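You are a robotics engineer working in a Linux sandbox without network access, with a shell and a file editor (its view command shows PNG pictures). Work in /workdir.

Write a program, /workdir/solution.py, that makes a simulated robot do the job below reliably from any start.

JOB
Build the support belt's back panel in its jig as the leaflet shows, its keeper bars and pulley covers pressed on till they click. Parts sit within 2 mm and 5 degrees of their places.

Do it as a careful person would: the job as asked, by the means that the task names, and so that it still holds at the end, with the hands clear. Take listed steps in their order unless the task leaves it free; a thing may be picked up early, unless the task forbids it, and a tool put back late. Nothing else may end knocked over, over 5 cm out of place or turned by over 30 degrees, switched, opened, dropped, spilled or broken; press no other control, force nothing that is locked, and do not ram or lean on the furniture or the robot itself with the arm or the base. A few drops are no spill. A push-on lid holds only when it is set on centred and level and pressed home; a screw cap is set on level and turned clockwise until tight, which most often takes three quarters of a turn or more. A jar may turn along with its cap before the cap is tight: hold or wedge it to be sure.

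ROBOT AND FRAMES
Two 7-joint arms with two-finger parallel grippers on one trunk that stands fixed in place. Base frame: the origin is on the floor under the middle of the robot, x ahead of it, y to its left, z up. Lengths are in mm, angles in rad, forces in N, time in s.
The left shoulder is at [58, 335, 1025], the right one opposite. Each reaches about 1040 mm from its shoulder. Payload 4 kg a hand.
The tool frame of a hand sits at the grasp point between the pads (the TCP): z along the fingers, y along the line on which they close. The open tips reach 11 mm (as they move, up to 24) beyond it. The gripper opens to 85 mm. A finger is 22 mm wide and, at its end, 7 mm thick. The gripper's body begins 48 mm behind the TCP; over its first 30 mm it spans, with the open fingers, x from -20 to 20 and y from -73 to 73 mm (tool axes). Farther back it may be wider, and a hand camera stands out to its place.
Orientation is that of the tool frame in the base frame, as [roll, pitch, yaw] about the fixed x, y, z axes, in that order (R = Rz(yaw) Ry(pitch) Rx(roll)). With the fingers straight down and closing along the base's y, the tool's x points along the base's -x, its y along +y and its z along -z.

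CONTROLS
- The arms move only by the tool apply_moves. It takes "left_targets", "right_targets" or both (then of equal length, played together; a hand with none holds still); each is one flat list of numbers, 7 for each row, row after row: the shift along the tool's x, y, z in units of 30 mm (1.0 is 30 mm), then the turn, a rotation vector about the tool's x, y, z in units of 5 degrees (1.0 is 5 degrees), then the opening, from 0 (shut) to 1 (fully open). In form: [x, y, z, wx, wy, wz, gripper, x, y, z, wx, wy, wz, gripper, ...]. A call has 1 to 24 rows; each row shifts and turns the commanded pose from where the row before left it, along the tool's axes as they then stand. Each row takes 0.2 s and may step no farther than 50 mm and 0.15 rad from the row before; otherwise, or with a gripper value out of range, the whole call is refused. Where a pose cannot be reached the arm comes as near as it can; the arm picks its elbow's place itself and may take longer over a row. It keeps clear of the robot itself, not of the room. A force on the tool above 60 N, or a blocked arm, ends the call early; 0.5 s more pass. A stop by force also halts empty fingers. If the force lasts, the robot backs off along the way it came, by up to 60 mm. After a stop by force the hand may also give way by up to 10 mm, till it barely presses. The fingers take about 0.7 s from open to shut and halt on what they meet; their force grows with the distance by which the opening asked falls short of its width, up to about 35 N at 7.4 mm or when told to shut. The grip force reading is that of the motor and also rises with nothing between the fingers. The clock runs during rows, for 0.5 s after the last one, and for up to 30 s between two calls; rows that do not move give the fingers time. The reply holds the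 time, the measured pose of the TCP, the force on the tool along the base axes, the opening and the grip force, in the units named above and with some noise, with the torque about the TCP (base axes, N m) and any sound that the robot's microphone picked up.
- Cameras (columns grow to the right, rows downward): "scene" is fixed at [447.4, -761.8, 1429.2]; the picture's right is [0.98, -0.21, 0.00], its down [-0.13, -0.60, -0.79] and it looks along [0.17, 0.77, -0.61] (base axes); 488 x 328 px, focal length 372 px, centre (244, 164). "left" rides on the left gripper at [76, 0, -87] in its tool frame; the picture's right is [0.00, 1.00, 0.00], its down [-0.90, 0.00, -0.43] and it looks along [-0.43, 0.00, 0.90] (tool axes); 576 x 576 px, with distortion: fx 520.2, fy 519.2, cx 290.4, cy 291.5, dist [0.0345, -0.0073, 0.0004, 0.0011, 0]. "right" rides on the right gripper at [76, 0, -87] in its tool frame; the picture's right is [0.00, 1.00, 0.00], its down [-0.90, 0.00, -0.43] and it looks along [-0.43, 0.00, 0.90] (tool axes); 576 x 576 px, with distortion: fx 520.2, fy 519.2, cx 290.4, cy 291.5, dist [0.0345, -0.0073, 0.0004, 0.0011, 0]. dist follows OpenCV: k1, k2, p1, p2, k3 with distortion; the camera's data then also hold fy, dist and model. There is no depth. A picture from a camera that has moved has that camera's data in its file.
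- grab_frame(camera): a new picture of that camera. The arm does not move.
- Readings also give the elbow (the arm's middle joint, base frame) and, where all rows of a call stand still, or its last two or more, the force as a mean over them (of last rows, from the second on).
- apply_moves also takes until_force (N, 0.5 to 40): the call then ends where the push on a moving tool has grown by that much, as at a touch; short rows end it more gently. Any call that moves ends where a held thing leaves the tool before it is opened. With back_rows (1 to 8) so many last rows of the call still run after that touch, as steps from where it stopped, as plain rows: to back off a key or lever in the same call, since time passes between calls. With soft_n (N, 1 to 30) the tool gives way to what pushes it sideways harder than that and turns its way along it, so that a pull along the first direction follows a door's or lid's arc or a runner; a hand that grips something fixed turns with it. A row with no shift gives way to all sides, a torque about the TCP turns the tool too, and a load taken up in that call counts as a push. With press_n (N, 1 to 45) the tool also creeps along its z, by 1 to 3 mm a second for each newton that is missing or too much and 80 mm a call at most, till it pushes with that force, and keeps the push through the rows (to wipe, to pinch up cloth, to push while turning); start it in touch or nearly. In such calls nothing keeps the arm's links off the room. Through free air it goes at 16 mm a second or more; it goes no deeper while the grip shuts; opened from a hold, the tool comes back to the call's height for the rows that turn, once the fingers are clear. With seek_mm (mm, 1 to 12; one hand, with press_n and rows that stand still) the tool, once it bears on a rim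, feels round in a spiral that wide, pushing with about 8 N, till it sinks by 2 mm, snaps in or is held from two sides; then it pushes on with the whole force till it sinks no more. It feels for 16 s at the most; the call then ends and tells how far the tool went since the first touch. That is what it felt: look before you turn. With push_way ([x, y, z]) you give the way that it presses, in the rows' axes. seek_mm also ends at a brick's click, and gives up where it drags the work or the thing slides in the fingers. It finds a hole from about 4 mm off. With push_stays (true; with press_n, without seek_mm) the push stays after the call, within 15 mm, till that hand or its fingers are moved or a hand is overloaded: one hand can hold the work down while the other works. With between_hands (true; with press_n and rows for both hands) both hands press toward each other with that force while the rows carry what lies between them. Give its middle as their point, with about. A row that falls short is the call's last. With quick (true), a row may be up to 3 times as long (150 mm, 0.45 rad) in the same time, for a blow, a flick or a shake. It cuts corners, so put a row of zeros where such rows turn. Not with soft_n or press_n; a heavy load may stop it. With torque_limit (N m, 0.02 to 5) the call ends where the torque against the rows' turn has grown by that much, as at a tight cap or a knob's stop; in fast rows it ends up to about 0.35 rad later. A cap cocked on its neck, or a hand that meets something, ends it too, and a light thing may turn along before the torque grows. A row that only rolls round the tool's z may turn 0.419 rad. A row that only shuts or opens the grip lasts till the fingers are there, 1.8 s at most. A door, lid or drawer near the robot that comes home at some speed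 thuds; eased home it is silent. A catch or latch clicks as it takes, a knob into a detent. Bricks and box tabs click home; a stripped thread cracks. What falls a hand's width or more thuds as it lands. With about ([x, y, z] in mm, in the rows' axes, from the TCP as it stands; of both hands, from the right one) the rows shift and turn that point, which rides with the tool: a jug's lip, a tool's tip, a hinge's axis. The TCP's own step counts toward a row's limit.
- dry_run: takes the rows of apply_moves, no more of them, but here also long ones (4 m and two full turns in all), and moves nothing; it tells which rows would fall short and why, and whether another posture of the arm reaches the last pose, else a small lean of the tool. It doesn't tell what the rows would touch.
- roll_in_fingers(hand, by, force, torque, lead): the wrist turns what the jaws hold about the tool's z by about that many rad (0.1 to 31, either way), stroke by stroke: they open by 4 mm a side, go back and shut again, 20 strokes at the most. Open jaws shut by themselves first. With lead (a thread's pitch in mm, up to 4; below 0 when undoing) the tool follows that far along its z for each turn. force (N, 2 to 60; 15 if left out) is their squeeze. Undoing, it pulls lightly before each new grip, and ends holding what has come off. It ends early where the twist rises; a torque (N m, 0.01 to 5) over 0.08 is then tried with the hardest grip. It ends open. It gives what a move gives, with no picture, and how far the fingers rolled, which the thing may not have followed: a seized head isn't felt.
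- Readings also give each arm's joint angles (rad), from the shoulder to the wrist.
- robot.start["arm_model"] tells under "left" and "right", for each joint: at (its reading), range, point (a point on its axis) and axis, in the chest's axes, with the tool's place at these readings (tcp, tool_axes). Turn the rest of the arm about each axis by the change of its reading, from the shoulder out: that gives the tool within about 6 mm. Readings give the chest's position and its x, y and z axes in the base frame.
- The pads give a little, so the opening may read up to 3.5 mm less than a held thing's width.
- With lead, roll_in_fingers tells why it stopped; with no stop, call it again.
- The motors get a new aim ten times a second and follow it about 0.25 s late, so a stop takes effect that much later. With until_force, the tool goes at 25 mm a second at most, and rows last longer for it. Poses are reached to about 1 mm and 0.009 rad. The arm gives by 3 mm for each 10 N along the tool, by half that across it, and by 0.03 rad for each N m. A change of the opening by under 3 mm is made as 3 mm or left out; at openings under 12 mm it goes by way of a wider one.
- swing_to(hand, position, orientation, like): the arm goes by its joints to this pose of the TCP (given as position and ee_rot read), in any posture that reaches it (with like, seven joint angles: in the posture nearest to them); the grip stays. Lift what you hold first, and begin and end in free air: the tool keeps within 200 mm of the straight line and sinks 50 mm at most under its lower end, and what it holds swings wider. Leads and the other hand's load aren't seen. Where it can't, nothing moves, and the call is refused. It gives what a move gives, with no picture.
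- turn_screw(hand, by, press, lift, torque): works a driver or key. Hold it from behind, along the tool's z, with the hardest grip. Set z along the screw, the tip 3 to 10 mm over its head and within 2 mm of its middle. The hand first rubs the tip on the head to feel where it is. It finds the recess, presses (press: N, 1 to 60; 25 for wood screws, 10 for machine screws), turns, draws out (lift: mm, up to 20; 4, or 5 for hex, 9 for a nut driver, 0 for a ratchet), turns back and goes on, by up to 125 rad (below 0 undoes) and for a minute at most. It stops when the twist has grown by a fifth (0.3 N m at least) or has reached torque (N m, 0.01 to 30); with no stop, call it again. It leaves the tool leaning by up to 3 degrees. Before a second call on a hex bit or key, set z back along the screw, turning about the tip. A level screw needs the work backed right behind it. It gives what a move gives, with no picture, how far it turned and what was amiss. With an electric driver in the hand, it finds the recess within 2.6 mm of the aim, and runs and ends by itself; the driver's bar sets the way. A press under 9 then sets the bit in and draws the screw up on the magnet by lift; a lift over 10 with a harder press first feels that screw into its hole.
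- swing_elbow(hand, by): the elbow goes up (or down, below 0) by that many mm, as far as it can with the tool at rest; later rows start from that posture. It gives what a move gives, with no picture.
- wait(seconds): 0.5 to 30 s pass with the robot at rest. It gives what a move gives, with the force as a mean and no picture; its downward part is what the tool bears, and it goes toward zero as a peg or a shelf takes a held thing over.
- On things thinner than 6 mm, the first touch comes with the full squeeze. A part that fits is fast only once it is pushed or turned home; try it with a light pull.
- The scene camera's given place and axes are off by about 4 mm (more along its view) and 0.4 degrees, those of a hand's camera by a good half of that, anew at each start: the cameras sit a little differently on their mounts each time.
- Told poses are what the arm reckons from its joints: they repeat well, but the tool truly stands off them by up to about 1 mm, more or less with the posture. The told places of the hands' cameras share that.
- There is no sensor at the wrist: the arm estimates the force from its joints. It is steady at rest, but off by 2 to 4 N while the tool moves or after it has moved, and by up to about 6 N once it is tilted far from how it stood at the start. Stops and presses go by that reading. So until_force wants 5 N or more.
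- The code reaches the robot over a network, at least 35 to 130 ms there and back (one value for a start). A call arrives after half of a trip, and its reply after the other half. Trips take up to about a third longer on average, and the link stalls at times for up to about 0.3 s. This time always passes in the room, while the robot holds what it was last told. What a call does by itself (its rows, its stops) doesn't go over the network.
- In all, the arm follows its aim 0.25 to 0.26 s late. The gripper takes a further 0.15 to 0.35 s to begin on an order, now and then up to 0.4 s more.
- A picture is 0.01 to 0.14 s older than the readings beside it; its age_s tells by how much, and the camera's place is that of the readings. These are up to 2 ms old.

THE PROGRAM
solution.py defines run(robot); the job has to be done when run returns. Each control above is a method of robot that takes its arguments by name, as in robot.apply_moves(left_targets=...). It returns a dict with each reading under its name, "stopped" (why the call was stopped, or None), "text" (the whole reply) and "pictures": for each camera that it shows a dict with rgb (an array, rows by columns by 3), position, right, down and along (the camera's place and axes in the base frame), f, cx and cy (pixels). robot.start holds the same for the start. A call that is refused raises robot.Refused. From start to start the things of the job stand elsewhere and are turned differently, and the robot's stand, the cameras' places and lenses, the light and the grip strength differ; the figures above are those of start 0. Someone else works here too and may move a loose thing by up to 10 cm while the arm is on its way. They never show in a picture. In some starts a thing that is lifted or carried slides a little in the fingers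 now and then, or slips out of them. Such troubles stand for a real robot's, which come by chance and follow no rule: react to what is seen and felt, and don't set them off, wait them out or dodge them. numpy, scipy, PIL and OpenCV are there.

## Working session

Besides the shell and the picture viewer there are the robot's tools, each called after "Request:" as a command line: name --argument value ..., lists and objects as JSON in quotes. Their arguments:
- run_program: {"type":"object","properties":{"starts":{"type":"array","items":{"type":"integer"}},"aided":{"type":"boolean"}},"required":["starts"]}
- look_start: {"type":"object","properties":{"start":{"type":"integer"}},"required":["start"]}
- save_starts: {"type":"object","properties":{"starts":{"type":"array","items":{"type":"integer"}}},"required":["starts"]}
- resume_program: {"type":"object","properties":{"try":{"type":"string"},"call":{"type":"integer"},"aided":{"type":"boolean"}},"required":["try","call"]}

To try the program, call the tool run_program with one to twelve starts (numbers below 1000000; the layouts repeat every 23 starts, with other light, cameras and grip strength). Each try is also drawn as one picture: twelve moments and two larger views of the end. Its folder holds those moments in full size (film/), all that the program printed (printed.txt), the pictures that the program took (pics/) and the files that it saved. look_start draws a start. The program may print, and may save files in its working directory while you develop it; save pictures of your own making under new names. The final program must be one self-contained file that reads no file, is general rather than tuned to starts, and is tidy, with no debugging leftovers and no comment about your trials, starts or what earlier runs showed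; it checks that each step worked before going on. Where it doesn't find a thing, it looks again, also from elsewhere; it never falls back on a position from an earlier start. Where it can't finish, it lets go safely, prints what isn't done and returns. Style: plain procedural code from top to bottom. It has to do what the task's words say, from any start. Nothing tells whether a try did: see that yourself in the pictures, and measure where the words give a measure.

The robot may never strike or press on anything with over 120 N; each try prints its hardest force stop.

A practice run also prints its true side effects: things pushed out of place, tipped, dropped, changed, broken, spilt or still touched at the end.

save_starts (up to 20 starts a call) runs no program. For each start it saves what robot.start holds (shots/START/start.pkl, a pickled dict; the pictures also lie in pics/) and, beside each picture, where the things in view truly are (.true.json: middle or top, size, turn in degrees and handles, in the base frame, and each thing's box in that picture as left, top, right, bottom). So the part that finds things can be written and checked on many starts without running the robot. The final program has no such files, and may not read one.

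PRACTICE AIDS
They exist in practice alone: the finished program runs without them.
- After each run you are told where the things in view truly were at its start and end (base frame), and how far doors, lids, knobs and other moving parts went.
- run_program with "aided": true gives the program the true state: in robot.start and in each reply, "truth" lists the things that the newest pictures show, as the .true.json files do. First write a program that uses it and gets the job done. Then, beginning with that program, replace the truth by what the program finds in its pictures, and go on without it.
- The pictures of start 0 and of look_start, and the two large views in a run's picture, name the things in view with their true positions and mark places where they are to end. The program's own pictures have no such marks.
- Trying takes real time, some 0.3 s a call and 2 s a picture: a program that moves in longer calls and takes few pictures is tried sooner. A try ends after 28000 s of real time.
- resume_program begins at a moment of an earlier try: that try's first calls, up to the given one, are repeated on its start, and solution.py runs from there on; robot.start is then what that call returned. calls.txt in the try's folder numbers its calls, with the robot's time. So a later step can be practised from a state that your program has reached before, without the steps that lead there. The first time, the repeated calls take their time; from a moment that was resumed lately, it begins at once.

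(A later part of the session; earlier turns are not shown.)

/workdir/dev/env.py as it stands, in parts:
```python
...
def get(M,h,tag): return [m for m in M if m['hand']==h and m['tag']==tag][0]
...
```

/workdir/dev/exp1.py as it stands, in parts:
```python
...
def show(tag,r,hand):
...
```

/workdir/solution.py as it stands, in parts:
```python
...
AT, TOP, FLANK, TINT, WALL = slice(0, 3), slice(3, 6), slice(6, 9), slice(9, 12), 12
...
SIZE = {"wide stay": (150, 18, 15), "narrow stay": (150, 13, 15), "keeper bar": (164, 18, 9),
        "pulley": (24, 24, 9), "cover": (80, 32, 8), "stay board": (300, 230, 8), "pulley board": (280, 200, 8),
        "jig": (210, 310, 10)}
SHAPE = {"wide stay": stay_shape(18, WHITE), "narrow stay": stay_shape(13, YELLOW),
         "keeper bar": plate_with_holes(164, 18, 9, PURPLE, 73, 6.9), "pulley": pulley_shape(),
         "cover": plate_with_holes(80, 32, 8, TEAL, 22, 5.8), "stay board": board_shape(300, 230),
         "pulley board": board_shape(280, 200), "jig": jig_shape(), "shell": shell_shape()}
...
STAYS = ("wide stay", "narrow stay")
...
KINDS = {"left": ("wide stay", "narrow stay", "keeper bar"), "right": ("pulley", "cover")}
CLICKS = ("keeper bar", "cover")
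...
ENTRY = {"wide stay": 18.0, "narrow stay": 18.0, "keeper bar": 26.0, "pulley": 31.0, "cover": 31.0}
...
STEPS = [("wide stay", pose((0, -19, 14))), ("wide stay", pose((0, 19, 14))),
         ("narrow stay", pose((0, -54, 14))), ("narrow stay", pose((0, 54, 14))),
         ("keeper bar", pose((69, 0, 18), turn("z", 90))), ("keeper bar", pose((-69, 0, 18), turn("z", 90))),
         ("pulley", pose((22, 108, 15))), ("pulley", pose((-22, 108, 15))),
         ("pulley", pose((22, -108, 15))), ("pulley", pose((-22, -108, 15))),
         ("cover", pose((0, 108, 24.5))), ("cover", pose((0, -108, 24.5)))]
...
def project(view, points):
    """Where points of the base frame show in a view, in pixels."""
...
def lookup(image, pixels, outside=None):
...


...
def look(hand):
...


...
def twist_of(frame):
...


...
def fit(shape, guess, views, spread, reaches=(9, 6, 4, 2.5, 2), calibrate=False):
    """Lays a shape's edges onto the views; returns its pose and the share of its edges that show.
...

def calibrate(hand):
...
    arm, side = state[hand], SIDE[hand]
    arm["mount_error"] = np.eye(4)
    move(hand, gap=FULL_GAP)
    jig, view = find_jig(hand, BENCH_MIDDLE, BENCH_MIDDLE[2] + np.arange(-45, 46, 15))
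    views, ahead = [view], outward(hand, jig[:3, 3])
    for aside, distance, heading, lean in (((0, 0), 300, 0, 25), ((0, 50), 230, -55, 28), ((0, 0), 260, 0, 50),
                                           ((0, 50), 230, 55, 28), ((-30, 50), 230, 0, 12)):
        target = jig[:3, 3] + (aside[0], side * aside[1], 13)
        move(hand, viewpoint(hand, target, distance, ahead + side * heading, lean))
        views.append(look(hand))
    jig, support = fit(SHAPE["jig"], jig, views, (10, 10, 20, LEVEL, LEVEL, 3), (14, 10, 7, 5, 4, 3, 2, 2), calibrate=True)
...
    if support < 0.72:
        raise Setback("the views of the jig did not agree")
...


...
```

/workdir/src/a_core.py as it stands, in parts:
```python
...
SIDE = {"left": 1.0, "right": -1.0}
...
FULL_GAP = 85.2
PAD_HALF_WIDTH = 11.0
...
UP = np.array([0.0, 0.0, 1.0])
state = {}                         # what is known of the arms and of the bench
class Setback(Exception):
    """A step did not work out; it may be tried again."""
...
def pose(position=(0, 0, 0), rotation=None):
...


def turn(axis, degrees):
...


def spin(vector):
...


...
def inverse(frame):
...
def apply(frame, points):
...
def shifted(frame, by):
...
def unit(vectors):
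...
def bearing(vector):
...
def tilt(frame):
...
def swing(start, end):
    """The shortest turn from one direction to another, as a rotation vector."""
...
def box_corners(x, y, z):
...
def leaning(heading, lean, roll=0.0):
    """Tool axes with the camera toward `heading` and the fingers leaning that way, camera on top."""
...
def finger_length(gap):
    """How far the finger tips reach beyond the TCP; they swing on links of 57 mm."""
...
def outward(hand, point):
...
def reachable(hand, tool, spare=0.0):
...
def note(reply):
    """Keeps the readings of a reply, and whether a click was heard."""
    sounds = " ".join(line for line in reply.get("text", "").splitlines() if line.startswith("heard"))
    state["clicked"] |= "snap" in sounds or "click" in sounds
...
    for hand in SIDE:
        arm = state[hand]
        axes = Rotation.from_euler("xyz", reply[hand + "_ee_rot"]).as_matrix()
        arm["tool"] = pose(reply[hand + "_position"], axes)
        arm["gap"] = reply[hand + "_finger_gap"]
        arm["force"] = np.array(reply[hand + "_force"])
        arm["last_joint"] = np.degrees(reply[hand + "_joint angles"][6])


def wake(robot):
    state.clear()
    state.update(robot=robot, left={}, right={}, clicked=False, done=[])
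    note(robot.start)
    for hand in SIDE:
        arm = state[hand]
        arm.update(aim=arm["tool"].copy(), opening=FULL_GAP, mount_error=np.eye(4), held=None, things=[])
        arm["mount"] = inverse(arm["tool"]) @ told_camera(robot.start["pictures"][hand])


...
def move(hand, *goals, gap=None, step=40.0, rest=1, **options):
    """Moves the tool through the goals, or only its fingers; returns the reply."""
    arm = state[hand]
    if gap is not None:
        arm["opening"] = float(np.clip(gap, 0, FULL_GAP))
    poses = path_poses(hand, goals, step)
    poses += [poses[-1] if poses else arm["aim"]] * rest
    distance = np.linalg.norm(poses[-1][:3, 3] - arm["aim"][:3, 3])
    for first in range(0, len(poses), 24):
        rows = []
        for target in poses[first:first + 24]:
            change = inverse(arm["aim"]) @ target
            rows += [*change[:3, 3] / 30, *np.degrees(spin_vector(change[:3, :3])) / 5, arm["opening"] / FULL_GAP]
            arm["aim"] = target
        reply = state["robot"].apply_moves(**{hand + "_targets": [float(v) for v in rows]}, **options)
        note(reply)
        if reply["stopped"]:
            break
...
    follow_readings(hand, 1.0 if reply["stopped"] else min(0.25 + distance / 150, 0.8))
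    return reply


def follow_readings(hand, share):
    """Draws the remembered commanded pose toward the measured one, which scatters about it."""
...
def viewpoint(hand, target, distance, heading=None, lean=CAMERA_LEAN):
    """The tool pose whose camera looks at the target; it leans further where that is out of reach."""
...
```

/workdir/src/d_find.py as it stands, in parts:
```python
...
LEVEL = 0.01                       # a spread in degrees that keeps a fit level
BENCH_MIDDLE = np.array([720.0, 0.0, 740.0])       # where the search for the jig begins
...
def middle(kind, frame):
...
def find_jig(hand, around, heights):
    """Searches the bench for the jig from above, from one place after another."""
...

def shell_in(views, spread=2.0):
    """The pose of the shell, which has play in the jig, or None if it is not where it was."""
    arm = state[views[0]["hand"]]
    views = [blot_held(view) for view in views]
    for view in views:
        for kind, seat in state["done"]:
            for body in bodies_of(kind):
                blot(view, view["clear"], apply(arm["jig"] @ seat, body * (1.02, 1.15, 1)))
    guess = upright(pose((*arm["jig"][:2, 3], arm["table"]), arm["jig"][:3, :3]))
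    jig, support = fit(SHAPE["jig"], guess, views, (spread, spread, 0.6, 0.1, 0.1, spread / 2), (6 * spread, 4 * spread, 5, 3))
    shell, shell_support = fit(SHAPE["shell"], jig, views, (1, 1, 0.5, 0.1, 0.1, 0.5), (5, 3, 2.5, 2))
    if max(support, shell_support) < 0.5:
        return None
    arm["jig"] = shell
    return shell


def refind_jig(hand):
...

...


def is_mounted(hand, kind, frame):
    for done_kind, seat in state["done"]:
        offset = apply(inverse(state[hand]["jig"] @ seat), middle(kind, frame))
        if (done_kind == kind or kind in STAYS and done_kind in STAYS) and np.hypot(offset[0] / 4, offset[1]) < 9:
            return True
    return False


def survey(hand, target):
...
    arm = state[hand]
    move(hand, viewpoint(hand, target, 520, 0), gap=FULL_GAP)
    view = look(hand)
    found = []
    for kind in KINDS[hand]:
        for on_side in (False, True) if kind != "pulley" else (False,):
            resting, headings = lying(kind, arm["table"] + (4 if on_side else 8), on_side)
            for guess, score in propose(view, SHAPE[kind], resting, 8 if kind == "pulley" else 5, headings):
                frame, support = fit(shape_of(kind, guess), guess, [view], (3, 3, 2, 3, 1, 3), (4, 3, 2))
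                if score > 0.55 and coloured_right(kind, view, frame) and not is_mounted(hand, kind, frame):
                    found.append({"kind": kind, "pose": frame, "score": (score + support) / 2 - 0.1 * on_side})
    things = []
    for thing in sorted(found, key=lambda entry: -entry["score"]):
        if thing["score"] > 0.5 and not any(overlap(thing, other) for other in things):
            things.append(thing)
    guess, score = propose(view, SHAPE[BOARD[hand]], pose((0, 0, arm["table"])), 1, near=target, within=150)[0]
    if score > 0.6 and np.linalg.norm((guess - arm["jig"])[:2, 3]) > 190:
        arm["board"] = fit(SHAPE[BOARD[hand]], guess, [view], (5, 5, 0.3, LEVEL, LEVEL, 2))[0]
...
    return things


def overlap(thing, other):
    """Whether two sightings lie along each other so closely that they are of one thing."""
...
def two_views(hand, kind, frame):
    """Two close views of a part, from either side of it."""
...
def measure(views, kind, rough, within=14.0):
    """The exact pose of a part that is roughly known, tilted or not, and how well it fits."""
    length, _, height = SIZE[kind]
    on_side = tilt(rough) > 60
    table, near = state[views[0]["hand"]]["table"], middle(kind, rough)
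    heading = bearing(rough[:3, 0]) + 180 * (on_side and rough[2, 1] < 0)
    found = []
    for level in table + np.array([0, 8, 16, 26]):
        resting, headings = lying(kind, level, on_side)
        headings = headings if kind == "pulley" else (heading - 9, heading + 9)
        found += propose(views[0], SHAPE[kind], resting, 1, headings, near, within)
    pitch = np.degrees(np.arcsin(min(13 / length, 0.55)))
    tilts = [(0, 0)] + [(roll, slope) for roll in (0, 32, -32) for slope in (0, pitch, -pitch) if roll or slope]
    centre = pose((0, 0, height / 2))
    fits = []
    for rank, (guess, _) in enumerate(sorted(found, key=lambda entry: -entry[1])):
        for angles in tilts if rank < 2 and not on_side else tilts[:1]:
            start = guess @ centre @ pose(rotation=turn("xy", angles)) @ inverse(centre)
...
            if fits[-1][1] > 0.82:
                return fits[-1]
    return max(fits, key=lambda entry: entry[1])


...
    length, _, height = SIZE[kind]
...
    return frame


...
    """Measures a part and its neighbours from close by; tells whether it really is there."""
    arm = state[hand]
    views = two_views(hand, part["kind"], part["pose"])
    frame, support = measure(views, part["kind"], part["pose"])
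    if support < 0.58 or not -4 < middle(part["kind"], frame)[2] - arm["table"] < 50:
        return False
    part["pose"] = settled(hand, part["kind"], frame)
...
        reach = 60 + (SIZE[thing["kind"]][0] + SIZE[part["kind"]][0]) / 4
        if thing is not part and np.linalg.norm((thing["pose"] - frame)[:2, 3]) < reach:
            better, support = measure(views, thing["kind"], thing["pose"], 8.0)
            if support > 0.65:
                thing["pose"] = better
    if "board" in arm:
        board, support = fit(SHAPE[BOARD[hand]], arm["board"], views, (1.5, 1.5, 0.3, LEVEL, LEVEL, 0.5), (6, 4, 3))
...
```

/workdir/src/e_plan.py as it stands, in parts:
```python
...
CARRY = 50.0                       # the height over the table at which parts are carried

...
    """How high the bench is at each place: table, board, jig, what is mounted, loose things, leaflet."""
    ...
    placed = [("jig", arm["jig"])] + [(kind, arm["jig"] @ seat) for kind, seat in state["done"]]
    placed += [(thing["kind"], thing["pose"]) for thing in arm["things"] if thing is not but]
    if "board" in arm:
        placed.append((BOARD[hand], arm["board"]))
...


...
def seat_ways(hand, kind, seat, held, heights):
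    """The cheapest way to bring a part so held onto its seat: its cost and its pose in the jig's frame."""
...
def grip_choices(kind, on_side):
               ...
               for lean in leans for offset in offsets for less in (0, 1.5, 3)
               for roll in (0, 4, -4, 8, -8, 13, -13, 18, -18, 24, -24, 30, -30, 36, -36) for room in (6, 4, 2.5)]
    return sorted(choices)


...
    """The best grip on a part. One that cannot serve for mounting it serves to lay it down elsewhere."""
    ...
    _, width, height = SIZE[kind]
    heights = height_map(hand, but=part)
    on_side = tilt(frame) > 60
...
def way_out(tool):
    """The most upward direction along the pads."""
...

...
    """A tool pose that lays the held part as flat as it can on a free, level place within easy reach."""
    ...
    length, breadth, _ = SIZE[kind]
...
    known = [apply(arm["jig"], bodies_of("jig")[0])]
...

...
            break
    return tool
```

```bash
cd /workdir; python - <<'E'
s=open('src/d_find.py').read()
s=s.replace('''def is_mounted(''','''def shape_of(kind, frame):
    """The edges by which a part is seen: of one that lies on its side, those of the upper side."""
    if tilt(frame) < 60:
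        return SHAPE[kind]
    rows = SHAPE[kind][SHAPE[kind][:, FLANK] @ frame[2, :3] > 0.7]
    return np.column_stack([rows[:, AT], rows[:, FLANK], rows[:, TOP], rows[:, TINT], np.zeros(len(rows))])


def is_mounted(''')
s=s.replace("fit(SHAPE[kind], guess, [view], (3, 3, 2, 3, 1, 3), (4, 3, 2))","fit(shape_of(kind, guess), guess, [view], (3, 3, 2, 3, 1, 3), (4, 3, 2))")
s=s.replace("fits.append(fit(SHAPE[kind], start, views, (4, 4, 5, 15, 15, 5)))","fits.append(fit(shape_of(kind, start), start, views, (4, 4, 5, 2 if on_side else 15, 15, 5)))")
s=s.replace('''    """Looks down on the bench; returns the loose parts and the board that show, the plainest first."""''','''    """Looks down on the bench and notes the board and the loose parts there; returns those that show."""''')
s=s.replace('''[view], (5, 5, 0.3, LEVEL, LEVEL, 2))[0]
    return things
''','''[view], (5, 5, 0.3, LEVEL, LEVEL, 2))[0]
    unseen = [thing for thing in arm["things"] if not any(overlap(thing, other) for other in things)
              and not lookup(view["clear"], project(view, apply(thing["pose"], SHAPE[thing["kind"]][:, AT]))[None], 0).all()]
    arm["things"] = things + unseen
    return things
''')
s=s.replace('def inspect(hand, part, things):','def inspect(hand, part):').replace('''    for thing in things:
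        reach = 60''','''    for thing in arm["things"]:
        reach = 60''')
s=s.replace('''    part["pose"] = frame
''','''    part["pose"] = settled(hand, frame)
''')
s=s.replace('''def inspect(hand''','''def settled(hand, frame):
    """A part that is seen to lie flat on the table or a board lies exactly so."""
    for level in state[hand]["table"] + np.array([0.0, 8.0]):
        ends = apply(frame, [(0, 0, 0)])[:, 2]
        if tilt(frame) < 4 and abs(frame[2, 0]) < 0.015 + 0.05 * (frame[2, 2] < 2) * 0 and np.all(np.abs(ends - level) < 3):
            return pose((*frame[:2, 3], level), turn("z", bearing(frame[:3, 0])))
    return frame


def inspect(hand''')
a=s.index('def settled('); b=s.index('def inspect(')
s=s[:a]+'''def settled(hand, kind, frame):
    """A part that is seen to lie flat on the table or on a board lies exactly so."""
    length, _, height = SIZE[kind]
    for level in state[hand]["table"] + np.array([0.0, 8.0]):
        if tilt(frame) < 4 and abs(frame[2, 0]) * length < 2 and abs(frame[2, 3] - level) < 3:
            return pose((*apply(frame, (0, 0, height))[:2], level), turn("z", bearing(frame[:3, 0])))
    return frame


'''+s[b:]
s=s.replace('settled(hand, frame)','settled(hand, part["kind"], frame)')
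a=s.index('def calibrate('); b=s.index('def shell_in(')
s=s[:a]+s[b:]
open('src/d_find.py','w').write(s)

s=open('src/e_plan.py').read()
s=s.replace('def height_map(hand, things):','def height_map(hand, but=None):').replace('for thing in things]\n    if "board"','for thing in arm["things"] if thing is not but]\n    if "board"')
s=s.replace('def plan_grip(hand, part, seat, things):','def plan_grip(hand, part, seat):').replace('height_map(hand, [thing for thing in things if thing is not part])','height_map(hand, but=part)')
s=s.replace('def plan_rest(hand, things):','def plan_rest(hand):').replace('heights = height_map(hand, things)','heights = height_map(hand)')
s=s.replace('(0, 4, -4, 8, -8, 13, -13, 18, -18, 24, -24)','(0, 4, -4, 8, -8, 13, -13, 18, -18, 24, -24, 30, -30, 36, -36)')
s+='''

def fingertip_pose(hand, point):
    """The tool pose at which the lowest edge of the shut fingers is at the point."""
    for lean in range(15, 50, 5):
        axes = leaning(outward(hand, point), lean)
        tool = pose(point - axes @ (-PAD_HALF_WIDTH, 0, finger_length(0)), axes)
        if reachable(hand, tool, 25):
            break
    return tool
'''
open('src/e_plan.py','w').write(s)
s=open('src/a_core.py').read()
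s=s.replace("mount_error=np.eye(4), held=None)","mount_error=np.eye(4), held=None, things=[])")
s=s.replace('''    follow_readings(hand, 1.0 if''','''    if reply["stopped"] or np.linalg.norm(arm["tool"][:3, 3] - arm["aim"][:3, 3]) > 2.5: log("  move", hand, arm["tool"][:3, 3], "off", arm["tool"][:3, 3] - arm["aim"][:3, 3], (reply["stopped"] or "")[:90])  #DEV
    follow_readings(hand, 1.0 if''')
s=s.replace('''    for hand in SIDE:
        arm = state[hand]
        axes = Rot''','''    state["clock"] = reply.get("clock")  #DEV
    if sounds: log("  ", sounds)  #DEV
    for hand in SIDE:
        arm = state[hand]
        axes = Rot''')
open('src/a_core.py','w').write(s)
E
cat > src/f_handle.py <<'E'


# ---------------------------------------------------------------- handling parts

def park(hand):
    move(hand, pose((540, 450 * SIDE[hand], 980), leaning(0, 25)))


def rise(hand, to=CARRY + 30):
    """Lifts the TCP straight up to a height over the table."""
    arm = state[hand]
    return move(hand, shifted(arm["aim"], UP * max(arm["table"] + to - arm["aim"][2, 3], 0)), step=15)


def press_down(hand, force, rows):
    """Pushes down with so many newtons; the way leans toward the shoulder, as the arm gives outward."""
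    arm = state[hand]
    way = -UP - 0.25 * turn("z", outward(hand, arm["aim"][:3, 3]))[:, 0]
    return move(hand, rest=rows, press_n=force, push_way=[float(v) for v in unit(way) @ arm["aim"][:3, :3]])


def feel_height(hand, point):
    """The height at which the shut fingers touch what lies at about that point."""
    arm = state[hand]
    tool = fingertip_pose(hand, point)
    move(hand, shifted(tool, 35 * UP), gap=0)
    move(hand, shifted(tool, 6 * UP), step=15)
    touch = move(hand, shifted(tool, -7 * UP), step=1.5, rest=0, until_force=6)
    log("touch", apply(arm["tool"], (-PAD_HALF_WIDTH, 0, finger_length(0)))[2] - point[2], arm["force"])  #DEV
    if touch["stopped"]:
        press_down(hand, 8, 3)
        follow_readings(hand, 1.0)
    height = apply(arm["tool"], (-PAD_HALF_WIDTH, 0, finger_length(0)))[2]
    log("pressed", height - point[2], height - 14, arm["force"])  #DEV
    rise(hand)
    if not touch["stopped"]:
        raise Setback("the shell was not felt where it was seen")
    return height


def calibrate(hand):
    """Finds the jig and feels its height; several views of it tell how the camera sits on the hand."""
    arm, side = state[hand], SIDE[hand]
    arm["mount_error"] = np.eye(4)
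    move(hand, gap=FULL_GAP)
    jig, view = find_jig(hand, BENCH_MIDDLE, BENCH_MIDDLE[2] + np.arange(-45, 46, 15))
    views, ahead = [view], outward(hand, jig[:3, 3])
    for aside, distance, heading, lean in (((0, 0), 300, 0, 25), ((0, 50), 230, -55, 28), ((0, 0), 260, 0, 50),
                                           ((0, 50), 230, 55, 28), ((-30, 50), 230, 0, 12)):
        target = jig[:3, 3] + (aside[0], side * aside[1], 13)
        move(hand, viewpoint(hand, target, distance, ahead + side * heading, lean))
        views.append(look(hand))
    jig, support = fit(SHAPE["jig"], jig, views, (10, 10, 20, LEVEL, LEVEL, 3), (14, 10, 7, 5, 4, 3, 2, 2), calibrate=True)
    log("calibrate", hand, jig[:3, 3], support, twist_of(arm["mount_error"]))  #DEV
    if support < 0.72:
        raise Setback("the views of the jig did not agree")
    arm["table"] = jig[2, 3]
    arm["table"] = jig[2, 3] = feel_height(hand, apply(jig, (0, side * 30, 14))) - 14
    arm["jig"] = fit(SHAPE["jig"], jig, views, (2, 2, 0.1, LEVEL, LEVEL, 1), (5, 4, 3, 2, 2), calibrate=True)[0]
    log("calibrate", hand, arm["jig"][:3, 3], twist_of(arm["mount_error"]))  #DEV


def squared(kind, held):
    """A part's pose in the tool frame once the pads have turned it square to them and centred it."""
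    centre = middle(kind, held)
    if kind == "pulley":
        held = held @ pose(rotation=turn("z", bearing(held[1, :2]) - 90))
    axes = spin(swing(held[:3, 1], np.array([0, np.sign(held[1, 1]), 0]))) @ held[:3, :3]
    return pose(centre * (1, 0, 1) - axes[:, 2] * SIZE[kind][2] / 2, axes)


def check_hold(hand):
    arm = state[hand]
    if arm["gap"] < arm["held"]["width"] - min(3.5, arm["held"]["width"] * 0.7):
        raise Setback(f"the {arm['held']['kind']} is not between the fingers")


def take(hand, part, grip):
    """Grips a part, after a last look that it still lies as it did, and lifts it."""
    arm, kind = state[hand], part["kind"]
    out = 8 * way_out(grip["tool"])
    move(hand, shifted(grip["tool"], out + 25 * UP), gap=grip["gap"])
    frame, support = fit(shape_of(kind, part["pose"]), part["pose"], [look(hand)], (1.5, 1.5, 0.3, 0.5, 0.3, 1), (12, 8, 5, 3))
    change = twist_of(inverse(part["pose"]) @ frame)
    log("hover", change[:3], np.degrees(change[3:]), support)  #DEV
    if support < 0.4 or np.linalg.norm(change[:3]) > 3.5:
        raise Setback(f"the {kind} no longer lies where it did")
    nudge = (frame[:3, 3] - part["pose"][:3, 3]) * (1, 1, 0)
    frame, tool = shifted(part["pose"], nudge), shifted(grip["tool"], nudge)
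    move(hand, shifted(tool, out + 6 * UP), step=15, rest=0)
    move(hand, shifted(tool, out), tool, step=3, until_force=7)
    if arm["tool"][2, 3] > tool[2, 3] + 2.5:
        raise Setback(f"the fingers met something beside the {kind}")
    move(hand, gap=0, rest=3)
    held = inverse(arm["tool"]) @ frame
    arm["held"] = {"kind": kind, "width": grip["width"], "pose": squared(kind, held) if grip["direct"] else held}
    arm["things"] = [thing for thing in arm["things"] if thing is not part]
    log("gripped", arm["gap"], arm["tool"][:3, 3] - tool[:3, 3], arm["force"])  #DEV
    check_hold(hand)
    if arm["gap"] > grip["width"] + 5:
        raise Setback(f"the fingers hold something other than the {kind}")
    move(hand, shifted(arm["aim"], UP * (arm["table"] + CARRY - frame[2, 3])), step=10)
    check_hold(hand)


def carry(hand, goal):
    """Carries the held part to a tool pose, turning it and crossing over well short of the leaflet."""
    arm = state[hand]
    bend = [shifted(end, (min(arm["jig"][0, 3] - 20 - end[0, 3], 0), 0, 0)) for end in (arm["aim"], goal)]
    move(hand, *bend, goal, step=25)
    check_hold(hand)
    if np.linalg.norm(arm["tool"][:3, 3] - goal[:3, 3]) > 3:
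        move(hand, goal, step=25)
        check_hold(hand)


def let_go(hand, room=6.0):
    """Opens the fingers a little and draws them up and away."""
    arm = state[hand]
    move(hand, gap=max(arm["gap"], 6) + room, rest=3)
    arm["held"] = None
    move(hand, shifted(arm["aim"], 9 * way_out(arm["aim"])), step=5, rest=0)
    rise(hand)


def lay_down(hand):
    """Lays the held part on a free place, from where it can be gripped better; returns that place."""
    arm = state[hand]
    tool = plan_rest(hand)
    place = (tool @ arm["held"]["pose"])[:3, 3]
    log("lay down", place, tilt(tool @ arm["held"]["pose"]))  #DEV
    carry(hand, shifted(tool, UP * (arm["table"] + CARRY - place[2])))
    move(hand, shifted(tool, 14 * UP), step=15, rest=0)
    move(hand, tool, step=2.5, until_force=6)
    let_go(hand, 9.0)
    return place


def see_held(view):
    """Measures how the part sits in the fingers, where it may have slid."""
    held = state[view["hand"]]["held"]
    kind, guess = held["kind"], view["tool"] @ held["pose"]
    frame, support = fit(SHAPE[kind], guess, [view], (1.5, 0.8, 0.4, 1.0, 0.7, 0.4), (9, 6, 4, 2.5, 2))
    first = frame, support  #DEV
    for slide, sink, slope in itertools.product((0, 4, -4, 9, -9), (0, -3), (0, 7, -7)):
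        start = guess @ pose((slide, 0, sink), turn("y", slope))
        other, other_support = fit(SHAPE[kind], start, [view], (3, 0.8, 2, 2, 5, 0.5), (9, 6, 4, 2.5, 2))
        if other_support > support + 0.05:
            frame, support = other, other_support
    change = twist_of(inverse(guess) @ frame)  #DEV
    log("held", change[:3], np.degrees(change[3:]), support, "" if frame is first[0] else "SLID from %.2f" % first[1])  #DEV
    if support > 0.45:
        held["pose"] = inverse(view["tool"]) @ frame
    return support > 0.45


def aim_at_seat(hand, seat, spread):
    """Looks at the held part and the shell together; returns the tool pose that seats it, or None."""
    arm = state[hand]
    view = look(hand)
    if not see_held(view):
        return None
    before = arm["jig"]  #DEV
    if shell_in([view], spread) is None:
        refind_jig(hand)
        raise Setback("the jig has been moved")
    log("shell", arm["jig"][:3, 3], bearing(arm["jig"][:3, 0]), arm["jig"][:3, 3] - before[:3, 3])  #DEV
    return seating_pose(hand, seat)


def seating_pose(hand, seat):
    arm = state[hand]
    way = seat_ways(hand, arm["held"]["kind"], seat, arm["held"]["pose"], height_map(hand))[1]
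    return None if way is None else arm["jig"] @ way @ inverse(arm["held"]["pose"])


def insert(hand, seat):
    """Brings the held part into its slot or onto its posts or pins; False if this grip will not do."""
    arm = state[hand]
    kind = arm["held"]["kind"]
    entry = ENTRY[kind] - seat[2, 3]
    tool = seating_pose(hand, seat)
    if tool is None:
        return False
    carry(hand, shifted(tool, (CARRY - seat[2, 3]) * UP))
    tool = aim_at_seat(hand, seat, 2.5)
    for attempt in range(8):
        if tool is None:
            break
        move(hand, shifted(tool, (entry + 3) * UP), step=6, until_force=8)
        check_hold(hand)
        tool = aim_at_seat(hand, seat, 1.0)
        if tool is None:
            break
        aside = min(attempt // 2, 2) * 0.35 * turn("z", 137 * attempt)[:, 0]
        move(hand, shifted(tool, aside + (entry + 1.5) * UP), shifted(tool, aside - 0.5 * UP), step=1.5, until_force=6)
        check_hold(hand)
        short = arm["tool"][2, 3] - tool[2, 3]
        log("insert", kind, attempt, "short %.1f" % short, (arm["tool"] - tool)[:2, 3], arm["force"])  #DEV
        if short < (1.2 if kind in STAYS else entry - 3.5):
            return True
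    rise(hand)
    return False


def press_home(hand, kind, seat):
    """Presses on a keeper bar or a cover with the shut fingers until it clicks."""
    arm = state[hand]
    length, _, height = SIZE[kind]
    for along, force in ((0, 22), (0, 34), (0, 45), (0.36, 45), (-0.36, 45), (0, 45)):
        if state["clicked"]:
            break
        tool = fingertip_pose(hand, apply(arm["jig"] @ seat, (along * length if kind != "cover" else along * 30, 0, height)))
        if np.linalg.norm(tool[:3, 3] - arm["aim"][:3, 3]) > 6:
            rise(hand, 75)
            move(hand, shifted(tool, 22 * UP), gap=0)
            move(hand, shifted(tool, 9 * UP), step=15, rest=0)
            move(hand, shifted(tool, -2 * UP), step=2, rest=0, until_force=6)
        log("press from %.1f" % (arm["tool"][2, 3] - tool[2, 3]), state["clicked"])  #DEV
        if not state["clicked"]:
            press_down(hand, force, 6)
            follow_readings(hand, 1.0)
        log("pressed", along, force, arm["tool"][:3, 3] - tool[:3, 3], arm["force"], state["clicked"])  #DEV
    rise(hand)


def misfit(hand, kind, seat):
    """How far a part is seen to be from its seat: sideways, in height and at its ends; None if not there."""
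    arm = state[hand]
    views = two_views(hand, kind, arm["jig"] @ seat)
    if shell_in(views) is None:
        refind_jig(hand)
        views = two_views(hand, kind, arm["jig"] @ seat)
        shell_in(views)
    place = arm["jig"] @ seat
    frame, support = fit(SHAPE[kind], place, views, (2, 2, 3, 5, 3, 2))
    length, width, height = SIZE[kind]
    corners = box_corners((-length / 2, length / 2), (-width / 2, width / 2), (height,))
    if kind == "pulley":
        frame = frame @ pose(rotation=turn("z", bearing(place[:3, 0]) - bearing(frame[:3, 0])))
    errors = apply(inverse(place) @ frame, corners) - corners
    log("misfit", kind, errors.mean(axis=0), np.abs(errors).max(axis=0), support)  #DEV
    return errors if support > 0.5 else None


def is_seated(hand, kind, seat):
    errors = misfit(hand, kind, seat)
    return errors is not None and np.abs(errors[:, :2].mean(axis=0)).max() < 1.8 and errors[:, 2].max() < 2.4
E
cat > src/g_job.py <<'E'


# ---------------------------------------------------------------- the work

def find_and_plan(hand, kind, seat, first_look):
    """Searches for a loose part of a kind, from one place after another; returns it and a grip on it."""
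    arm = state[hand]
    asides = [(-30, 305), (-30, 120), (110, 330), (-160, 330), (-30, 480), (-160, 100), (-30, -80)]
    places = [arm["jig"][:3, 3] + (x, y * SIDE[hand], 8) for x, y in asides]
    for place in ([] if first_look is None else [np.r_[first_look[:2], places[0][2]]]) + places:
        parts = [thing for thing in survey(hand, place) if thing["kind"] == kind]
        log("survey", place, [(t["kind"], t["pose"][:3, 3].round(), round(t["score"], 2)) for t in arm["things"]])  #DEV
        if first_look is None:
            parts.sort(key=lambda part: (part["score"] < 0.62, tilt(part["pose"]) > 60, part["pose"][0, 3]))
        else:
            parts.sort(key=lambda part: np.linalg.norm(part["pose"][:2, 3] - first_look[:2]))
        for part in parts:
            if not inspect(hand, part):
                log("not confirmed", part["pose"][:3, 3])  #DEV
                continue
            grip = plan_grip(hand, part, seat)
            log("part", part["pose"][:3, 3], bearing(part["pose"][:3, 0]), tilt(part["pose"]), grip and (grip["cost"], grip["direct"], grip["gap"], (inverse(part["pose"]) @ grip["tool"])[:3, 2:].T.ravel()))  #DEV
            if grip:
                return part, grip
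    raise Setback(f"no {kind} was found that can be gripped")


def recover(hand):
    """After a setback: lays down what is still held, and lifts the hand clear."""
    arm = state[hand]
    if arm["held"] and abs(arm["gap"] - arm["held"]["width"]) < min(4, 0.7 * arm["held"]["width"]):
        rise(hand)
        try:
            return lay_down(hand)
        except Setback:
            move(hand, shifted(arm["aim"], -80 * UP), step=3, until_force=6)
    place = arm["tool"][:3, 3]
    let_go(hand)
    return place


def mount(hand, kind, seat):
    """Puts one part in its place, trying again after each setback; tells whether it sits there."""
    first_look = None
    for _ in range(9):
        try:
            part, grip = find_and_plan(hand, kind, seat, first_look)
            take(hand, part, grip)
            state["clicked"] = False
            if not (grip["direct"] and insert(hand, seat)):
                first_look = lay_down(hand)
                continue
            let_go(hand)
            first_look = apply(state[hand]["jig"], seat[:3, 3])
            if kind in CLICKS:
                press_home(hand, kind, seat)
            if is_seated(hand, kind, seat) and (state["clicked"] or kind not in CLICKS):
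                return True
            print(f"The {kind} does not sit right; taking it again.")
        except Setback as setback:
            print(f"Trying again: {setback}.")
            log("SETBACK", setback)  #DEV
            first_look = recover(hand)
    return False


def run(robot):
    wake(robot)
    for hand in SIDE:
        park(hand)
    for hand in ("right", "left"):
        calibrate(hand)
        if hand == "right":
            park(hand)
    working = "left"
    for kind, seat in STEPS:
        hand = "left" if kind in KINDS["left"] else "right"
        if hand != working:
            park(working)
            working = hand
            refind_jig(hand)
        log("=====", kind, seat[:3, 3])  #DEV
        if not mount(hand, kind, seat):
            break
        state["done"].append((kind, seat))
    park(working)
    missing = [kind for kind, _ in STEPS[len(state["done"]):]]
    print("Not mounted: " + ", ".join(missing) + "." if missing else "The back panel is built.")
E
cat > dev/tail.py <<'E'


# DEV ONLY
import pickle, traceback
np.set_printoptions(precision=2, suppress=True, linewidth=250)
LOG, META = [], []
def fmt(a):
    if isinstance(a, (float, np.floating)): return "%.2f" % a
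    if isinstance(a, (list, tuple)): return "(" + " ".join(fmt(v) for v in a) + ")"
    return str(a)
def log(*a): LOG.append("%6.1f #%d " % (state.get("clock") or 0, len(META)) + " ".join(fmt(v) for v in a))
_make_view = make_view
def make_view(hand, picture):
    p = dict(picture); p["png"] = cv2.imencode(".png", p.pop("rgb"))[1]
    a = state[hand]
    META.append(dict(hand=hand, pic=p, tool=a["tool"], gap=a["gap"], held=a["held"] and dict(a["held"]), jig=a.get("jig"), table=a.get("table"),
                     mount=a["mount"], mount_error=a["mount_error"], done=len(state["done"]), things=[dict(t) for t in a["things"]], board=a.get("board")))
    return _make_view(hand, picture)
_run = run
def run(robot):
    try: _run(robot)
    except Exception: LOG.append(traceback.format_exc()); print(traceback.format_exc()[-400:])
    open("log.txt", "w").write("\n".join(LOG) + "\n")
    pickle.dump(META, open("meta.pkl", "wb"))
E
cat > build.sh <<'E'
#!/bin/bash
cd /workdir
if [ "$1" = final ]; then cat src/*.py | grep -v '#DEV$' > solution.py; else cat src/*.py dev/tail.py > solution.py; fi
python -m py_compile solution.py && wc -l solution.py
E
chmod +x build.sh; ./build.sh; python -m pyflakes solution.py 2>/dev/null | head
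cd dev; echo "log=lambda *a:None" >> env.py; sed -i 's/ok=inspect(h,part,things)/arm["things"]=things; ok=inspect(h,part)/; s/p=plan_grip(h,part,STEPS\[idx\]\[1\],rest)/arm["things"]=rest; p=plan_grip(h,part,STEPS[idx][1])/; s/try: R=plan_rest(h,\[x for x in rest if x is not part\])/arm["things"]=[x for x in rest if x is not part]\n                try: R=plan_rest(h)/' t8.py; python t8.py 47 60
```

```text
1318 solution.py
47 keeper bar [791.0, 356.0, 752.0] 0 cost 8.1 True gap 30 at [-8.1  1.4 27.5] z [ 0.57 -0.06 -0.82] 5.0s 
47 keeper bar [868.0, 399.0, 752.0] 16 cost 23.6 False gap 29 at [-67.85  12.95  25.94] z [ 0.42 -0.53 -0.73] 9.6s rest [678.41 389.31 750.32] tilt 20 0.3s
60 BAD wide stay False [-0.51  1.37  3.17] 90 90
60 wide stay [696.0, 94.0, 749.0] 90 cost 9.3 False gap 14 at [-3.79 23.37 13.7 ] z [ 0.42 -0.91 -0.  ] 0.6s rest [669.32  85.39 745.37] tilt 42 0.3s
60 keeper bar [741.0, 234.0, 752.0] 0 cost 5.8 True gap 30 at [-53.97   0.    25.43] z [ 0.77 -0.   -0.64] 3.1s 
60 keeper bar [815.0, 312.0, 752.0] 0 cost 7.2 True gap 30 at [-10.14  -1.39  28.48] z [ 0.64  0.05 -0.76] 3.4s 
60 BAD pulley True [-0.78  1.54  2.39] 37 37
60 pulley [546.0, -315.0, 750.0] 37 cost 3.7 True gap 36 at [ 3.18 -2.49 29.22] z [-0.27  0.33 -0.9 ] 0.5s 
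1.1644782075000002
```

Request:
run_program --starts '[0]'

```text
start 0: the program ran to its end; ended at 1250 s after 882 calls; force stops 0; side effects: none; picture: runs/011_start0/film.png
truly, at the start (base frame, mm): wide stay middle [621.0, 396.0, 755.0], turned -86.0 degrees; wide stay middle [615.0, 310.0, 755.0], turned -87.0 degrees; narrow stay middle [612.0, 364.0, 755.0], turned -87.0 degrees; narrow stay middle [618.0, 258.0, 755.0], turned -87.0 degrees; lace pulley middle [763.0, -177.0, 751.0], turned -161.0 degrees; lace pulley middle [577.0, -254.0, 752.0], turned -136.0 degrees; lace pulley middle [595.0, -308.0, 752.0], turned -139.0 degrees; lace pulley middle [574.0, -183.0, 752.0], turned 64.0 degrees; keeper bar middle [733.0, 345.0, 752.0], turned -87.0 degrees; pulley cover middle [674.0, -248.0, 752.0], turned -79.0 degrees; keeper bar middle [811.0, 409.0, 752.0], turned 109.0 degrees; pulley cover middle [743.0, -334.0, 752.0], turned 145.0 degrees; stay board middle [668.0, 341.0, 744.0], turned -87.0 degrees; pulley board middle [690.0, -280.0, 744.0], turned -90.0 degrees
truly, at the end (base frame, mm): wide stay middle [720.0, 24.0, 761.0], turned -90.0 degrees; wide stay middle [720.0, -14.0, 761.0], turned -90.0 degrees; narrow stay middle [720.0, 59.0, 761.0], turned 90.0 degrees; narrow stay middle [719.0, -49.0, 761.0], turned -90.0 degrees; lace pulley middle [763.0, -177.0, 751.0], turned -161.0 degrees; lace pulley middle [577.0, -254.0, 752.0], turned -136.0 degrees; lace pulley middle [595.0, -308.0, 752.0], turned -139.0 degrees; keeper bar middle [789.0, 4.0, 763.0], turned -90.0 degrees; pulley cover middle [674.0, -248.0, 752.0], turned -79.0 degrees; keeper bar middle [651.0, 5.0, 763.0], turned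 90.0 degrees; pulley cover middle [743.0, -334.0, 752.0], turned 145.0 degrees; stay board middle [668.0, 341.0, 744.0], turned -87.0 degrees; pulley board middle [690.0, -280.0, 744.0], turned -90.0 degrees
Trying again: there is no free place to lay a pulley down.
Trying again: there is no free place to lay a pulley down.
Trying again: there is no free place to lay a pulley down.
Not mounted: pulley, pulley, pulley, pulley, cover, cover.
```

```bash
cd /workdir; grep -v "^ *[0-9.]* #[0-9]* survey" runs/011_start0/log.txt | sed 's/stopped in row//; s/the force on the tool changed.*/F/' | cut -c1-170 | head -135
```

```text
  31.7 #6 calibrate right [719.06   3.76 740.5 ] 0.90 [ 0.63  0.62 -9.43 -0.    0.   -0.  ]
  37.2 #6   move right [723.3 -24.6 779.5] off [ 0.22 -0.22  6.07]  9 (right hand): F
  37.2 #6 touch -0.94 [-0.6  0.5 -0.1]
  38.3 #6 pressed -1.07 739.43 [ 0.1 -0.1  7.5]
  39.6 #6   move right [721.1 -25.4 813.7] off [-1.9 -1.  -6.8] 
  39.6 #6 calibrate right [719.09   3.76 739.46] [ 0.62  0.68 -8.41 -0.    0.   -0.  ]
  61.6 #12 calibrate left [720.23   5.59 737.48] 0.81 [-1.46  0.52  3.43  0.    0.   -0.  ]
  66.2 #12   move left [724.3  34.  779.8] off [0.04 0.22 9.4 ]  7 (left hand): F
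  66.2 #12 touch 2.39 [ 1.3 -1.7  2.3]
  67.3 #12 pressed 2.37 739.85 [ 1.3 -0.9  6. ]
  68.7 #12   move left [723.3  34.6 812.7] off [-0.9   0.3  -4.78] 
  68.7 #12 calibrate left [720.11   5.58 739.79] [-1.57  0.37  1.13  0.    0.   -0.  ]
  68.7 #12 ===== wide stay [  0. -19.  14.]
  79.8 #15 part [615.13 310.23 747.85] 3.39 0.00 (0.33 True 30 [ 0.42 -0.   -0.91 -3.85  0.   33.5 ])
  82.5 #16 hover [0.09 0.28 0.02] [-0.08 -0.02 -0.11] 0.72
  87.0 #16 gripped 18.00 [0.83 0.01 0.34] [ 1.5 -0.8  1.9]
  92.7 #17 held [-1.33 -0.73  0.28] [ 0.   -2.84  0.18] 0.89 SLID from 0.81
  92.7 #17 shell [720.51   6.39 739.29] -0.06 [ 0.4   0.82 -0.5 ]
  94.8 #18 held [ 0.37 -0.01  0.01] [-0.09 -0.26 -0.01] 0.94 
  94.8 #18 shell [720.14   5.35 739.61] -0.06 [-0.37 -1.05  0.32]
  97.5 #18   move left [720.6 -13.2 792.3] off [ 0.68 -0.27  5.56]  7 (left hand): F
  97.5 #18 insert wide stay 0 short 5.1 [ 0.68 -0.27] [ 0.5 -0.4  0.3]
  98.4 #19 held [ 0.41 -0.02 -0.02] [-0.15 -2.55 -0.05] 0.92 SLID from 0.86
  98.4 #19 shell [720.42   5.59 740.18] -0.06 [0.28 0.24 0.57]
 100.6 #19   move left [721.7 -12.5 792.2] off [0.44 0.28 4.88]  7 (left hand): F
 100.6 #19 insert wide stay 1 short 4.4 [0.44 0.28] [0.6 0.1 0.2]
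 101.5 #20 held [ 0.66 -0.01 -0.13] [-0.02 -2.22 -0.03] 0.92 SLID from 0.86
 101.5 #20 shell [720.36   5.62 740.09] -0.08 [-0.06  0.03 -0.09]
 103.6 #20   move left [722.4 -13.8 792.5] off [ 0.53 -0.72  5.17]  7 (left hand): F
 103.6 #20 insert wide stay 2 short 4.7 [ 0.56 -1.07] [1.1 0.2 0.9]
 104.5 #21 held [ 0.94  0.05 -0.15] [ 0.23 -0.34  0.05] 0.88 
 104.5 #21 shell [720.48   5.69 740.24] -0.06 [0.12 0.07 0.15]
 106.5 #21   move left [722.3 -12.9 792.1] off [ 0.86 -0.59  4.48] 
 106.5 #21 insert wide stay 3 short 4.0 [ 1.08 -0.32] [1.  0.2 5.9]
 107.5 #21   move left [720.7 -12.5 792.5] off [-0.52  0.08 -2.62] 
 107.5 #22 held [ 0.11  0.03 -0.11] [ 0.16 -0.3  -0.01] 0.86 
 107.5 #22 shell [720.32   5.58 740.32] 0.01 [-0.16 -0.12  0.08]
 109.3 #22   move left [719.9 -12.8 792.3] off [-0.56 -0.07  4.5 ]  5 (left hand): F
 109.3 #22 insert wide stay 4 short 4.0 [-1.25 -0.17] [ 1.3 -0.2  2.1]
 110.3 #23 held [-0.27 -0.09  0.22] [-0.53 -1.97 -0.1 ] 0.91 SLID from 0.85
 110.3 #23 shell [720.3    5.29 740.03] 0.04 [-0.02 -0.29 -0.29]
 112.6 #23   move left [723.7 -13.7 792.4] off [ 0.55 -0.16  5.16]  8 (left hand): F
 112.6 #23 insert wide stay 5 short 4.7 [ 1.12 -0.56] [0.3 0.5 0.8]
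 113.5 #24 held [ 0.46 -0.03 -0.04] [-0.03 -1.99 -0.05] 0.90 SLID from 0.84
 113.5 #24 shell [720.4    5.53 740.06] -0.03 [0.09 0.24 0.03]
 115.7 #24   move left [723.4 -12.2 792.4] off [ 0.19 -0.    5.16]  7 (left hand): F
 115.7 #24 insert wide stay 6 short 4.7 [0.04 0.68] [ 0.4 -1.5  1.6]
 116.6 #25 held [ 0.66  0.02 -0.09] [ 0.12 -0.41 -0.05] 0.89 
 116.6 #25 shell [720.54   5.48 739.99] -0.04 [ 0.14 -0.05 -0.07]
 118.7 #25   move left [723.2 -13.7 792.4] off [ 0.46 -0.21  5.16]  7 (left hand): F
 118.7 #25 insert wide stay 7 short 4.7 [ 0.1  -0.81] [ 0.5 -0.9  1.5]
 119.8 #25 lay down [581.9    6.41 740.65] 0.00
 142.2 #28 part [581.6    6.71 739.85] -89.89 0.00 (0.60 True 30 [ 0.42 -0.   -0.91 -3.85  0.   33.5 ])
 145.7 #29 hover [-0.68 -0.14 -0.07] [ 0.03 -0.    0.06] 0.82
 150.3 #29 gripped 18.00 [-0.05 -0.03 -0.06] [ 1.4 -1.1  2. ]
 156.4 #30 held [ 0.43 -0.76  0.52] [-0.38 -2.5  -0.23] 0.87 SLID from 0.81
 156.4 #30 shell [720.02   5.43 739.96] -0.17 [-0.52 -0.06 -0.03]
 158.5 #31 held [-0.   -0.01  0.04] [-0.04 -0.07 -0.01] 0.91 
 158.5 #31 shell [720.29   5.51 740.05] -0.01 [0.27 0.08 0.08]
 160.9 #31   move left [717.9 -12.7 791.6] off [0.34 0.27 5.  ]  7 (left hand): F
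 160.9 #31 insert wide stay 0 short 4.5 [0.34 0.27] [-0.1 -0.2  1.4]
 161.8 #32 held [ 0.66 -0.01  0.15] [ 0.   -2.67 -0.03] 0.89 SLID from 0.84
 161.8 #32 shell [720.34   5.13 740.31] -0.04 [ 0.05 -0.38  0.26]
 163.8 #32   move left [718.6 -13.5 791.8] off [ 0.13 -0.18  4.95]  6 (left hand): F
 163.8 #32 insert wide stay 1 short 4.5 [ 0.13 -0.18] [0.2 0.3 0.4]
 164.7 #33 held [0.62 0.   0.06] [ 0.02 -2.65 -0.04] 0.88 SLID from 0.83
 164.7 #33 shell [720.42   5.2  740.33] -0.07 [0.07 0.07 0.02]
 166.9 #33   move left [720.3 -13.8 789.8] off [ 0.87 -0.2   2.92]  7 (left hand): F
 166.9 #33 insert wide stay 2 short 2.4 [ 0.89 -0.54] [-0.2 -0.1  2. ]
 167.9 #34 held [ 1.32  0.04 -0.22] [ 0.16 -3.77  0.13] 0.94 SLID from 0.80
 167.9 #34 shell [720.48   5.82 740.11] -0.15 [ 0.07  0.62 -0.22]
 170.0 #34   move left [720.5 -12.8 792.1] off [-0.06 -0.49  5.15]  7 (left hand): F
 170.0 #34 insert wide stay 3 short 4.6 [ 0.16 -0.22] [1.7 0.2 1.6]
 171.0 #35 held [ 0.71  0.02 -0.22] [ 0.16 -0.3   0.06] 0.85 
 171.0 #35 shell [720.67   5.64 739.77] -0.16 [ 0.18 -0.18 -0.34]
 173.1 #35   move left [719.4 -13.2 791.8] off [ 0.09 -0.44  4.96]  7 (left hand): F
 173.1 #35 insert wide stay 4 short 4.5 [-0.61 -0.53] [1.8 1.  1.5]
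 174.0 #36 held [-0.    0.02 -0.12] [ 0.05 -0.18  0.  ] 0.84 
 174.0 #36 shell [720.62   5.57 739.8 ] -0.16 [-0.05 -0.06  0.03]
 176.0 #36   move left [721.  -13.5 790.2] off [ 0.36 -0.37  3.21]  6 (left hand): F
 176.0 #36 insert wide stay 5 short 2.7 [ 0.93 -0.77] [0.5 1.  2.7]
 177.0 #37 held [ 0.73 -0.05 -0.08] [-0.09 -0.7  -0.1 ] 0.81 
 177.0 #37 shell [720.58   6.05 739.81] -0.32 [-0.04  0.48  0.02]
 178.9 #37   move left [719.7 -11.4 792. ] off [0.18 0.15 4.89]  6 (left hand): F
 178.9 #37 insert wide stay 6 short 4.4 [0.04 0.83] [ 0.7 -0.6  1.9]
 179.8 #38 held [-0.42  0.01 -0.03] [ 0.11 -0.16  0.09] 0.83 
 179.8 #38 shell [720.73   6.1  740.01] -0.29 [0.16 0.05 0.19]
 181.9 #38   move left [720.2 -13.  791.9] off [ 0.22 -0.26  4.57]  6 (left hand): F
 181.9 #38 insert wide stay 7 short 4.1 [-0.14 -0.86] [ 0.5 -0.1  1.2]
 183.0 #38 lay down [581.9    6.57 740.65] 0.00
 206.1 #41 part [582.2    7.06 739.85] -90.21 0.00 (0.60 True 30 [ 0.42 -0.   -0.91 -3.85  0.   33.5 ])
 209.7 #42 hover [ 0.15 -0.25 -0.03] [ 0.13 -0.01  0.07] 0.85
 214.2 #42 gripped 18.00 [ 0.54 -0.16  0.24] [-1.2  0.6  1.4]
 220.3 #43 held [-0.04 -0.67  0.43] [ 0.17 -2.51  0.  ] 0.88 SLID from 0.82
 220.3 #43 shell [720.14   6.41 739.51] -0.42 [-0.59  0.31 -0.5 ]
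 222.5 #44 held [ 0.13 -0.    0.04] [-0.07 -0.1  -0.01] 0.92 
 222.5 #44 shell [720.38   5.76 739.67] -0.33 [ 0.24 -0.66  0.16]
 224.6 #44   move left [717.9 -12.8 792.1] off [-0.14 -0.36  5.49]  7 (left hand): F
 224.6 #44 insert wide stay 0 short 5.0 [-0.14 -0.36] [0.7 0.1 3.2]
 225.5 #45 held [ 0.71 -0.04 -0.11] [-0.13 -2.02  0.05] 0.95 SLID from 0.90
 225.5 #45 shell [720.35   5.86 740.01] -0.35 [-0.03  0.11  0.34]
 227.6 #45   move left [719.2 -12.9 792. ] off [ 0.72 -0.48  4.87]  6 (left hand): F
 227.6 #45 insert wide stay 1 short 4.4 [ 0.72 -0.48] [0.4 0.6 1.7]
 228.5 #46 held [ 0.85  0.01 -0.12] [ 0.02 -0.38  0.01] 0.88 
 228.5 #46 shell [720.45   6.09 740.06] -0.33 [0.1  0.23 0.05]
 230.8 #46   move left [718.8 -12.8 792.3] off [ 0.82 -0.29  4.98]  6 (left hand): F
 230.8 #46 insert wide stay 2 short 4.5 [ 0.84 -0.64] [ 0.9 -0.1  1.3]
 231.7 #47 held [-0.29 -0.04  0.14] [-0.28 -2.2  -0.04] 0.92 SLID from 0.86
 231.7 #47 shell [720.4    6.11 740.22] -0.31 [-0.05  0.01  0.16]
 233.8 #47   move left [720.2 -12.8 792.3] off [ 0.5  -0.77  4.91]  6 (left hand): F
 233.8 #47 insert wide stay 3 short 4.4 [ 0.72 -0.5 ] [0.3 0.  2.2]
 234.7 #48 held [ 0.53 -0.    0.1 ] [ 0.1  -2.22  0.02] 0.92 SLID from 0.86
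 234.7 #48 shell [720.32   6.01 740.05] -0.29 [-0.08 -0.1  -0.16]
 236.9 #48   move left [719.3 -12.8 792.2] off [-0.2  -0.36  5.05]  7 (left hand): F
 236.9 #48 insert wide stay 4 short 4.6 [-0.89 -0.46] [1.1 0.4 1.3]
 237.9 #49 held [ 0.63  0.02 -0.21] [ 0.12 -2.29  0.02] 0.91 SLID from 0.86
 237.9 #49 shell [720.58   6.05 739.77] -0.28 [ 0.26  0.03 -0.28]
 240.2 #49   move left [722.3 -13.3 790.2] off [ 0.53 -0.65  3.12]  7 (left hand): F
 240.2 #49 insert wide stay 5 short 2.6 [ 1.1  -1.05] [-0.1 -0.1  1. ]
 241.1 #50 held [ 1.03 -0.05  0.32] [ 0.03 -3.51  0.  ] 0.86 SLID from 0.77
 241.1 #50 shell [720.5    6.21 739.91] -0.30 [-0.08  0.16  0.14]
 243.2 #50   move left [722.8 -11.  792.4] off [0.83 0.35 5.55]  6 (left hand): F
 243.2 #50 insert wide stay 6 short 5.0 [0.68 1.03] [ 0.5 -0.8  1.1]
 244.2 #51 held [ 0.47 -0.08 -0.19] [-0.15 -0.3  -0.06] 0.83 
 244.2 #51 shell [720.41   6.15 740.  ] -0.32 [-0.08 -0.06  0.09]
 246.2 #51 insert wide stay 7 short 0.1 [-0.33 -1.12] [1.3 0.  2.1]
 253.0 #53 misfit wide stay [ 0.22  0.48 -0.15] [0.23 0.51 0.6 ] 0.94
 253.0 #53 ===== wide stay [ 0. 19. 14.]
 264.5 #56 part [621.4  397.12 747.85] 4.15 0.00 (1.30 True 30 [ 0.42 -0.   -0.91 -3.85  0.   35.  ])
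 267.1 #57 hover [-0.    0.11  0.02] [-0.14 -0.01 -0.09] 0.75
 271.5 #57 gripped 18.00 [ 0.14  0.15 -0.16] [ 1.3 -0.8  1.4]
 277.6 #58 held [-1.54 -0.73  0.24] [-0.14 -2.39 -0.02] 0.91 SLID from 0.84
 277.6 #58 shell [720.36   6.18 740.02] -0.26 [-0.02  0.48  0.24]
 279.8 #59 held [ 0.11 -0.    0.01] [-0.1  -0.16 -0.02] 0.94 
 279.8 #59 shell [720.17   6.19 740.22] -0.32 [-0.19  0.01  0.21]
```

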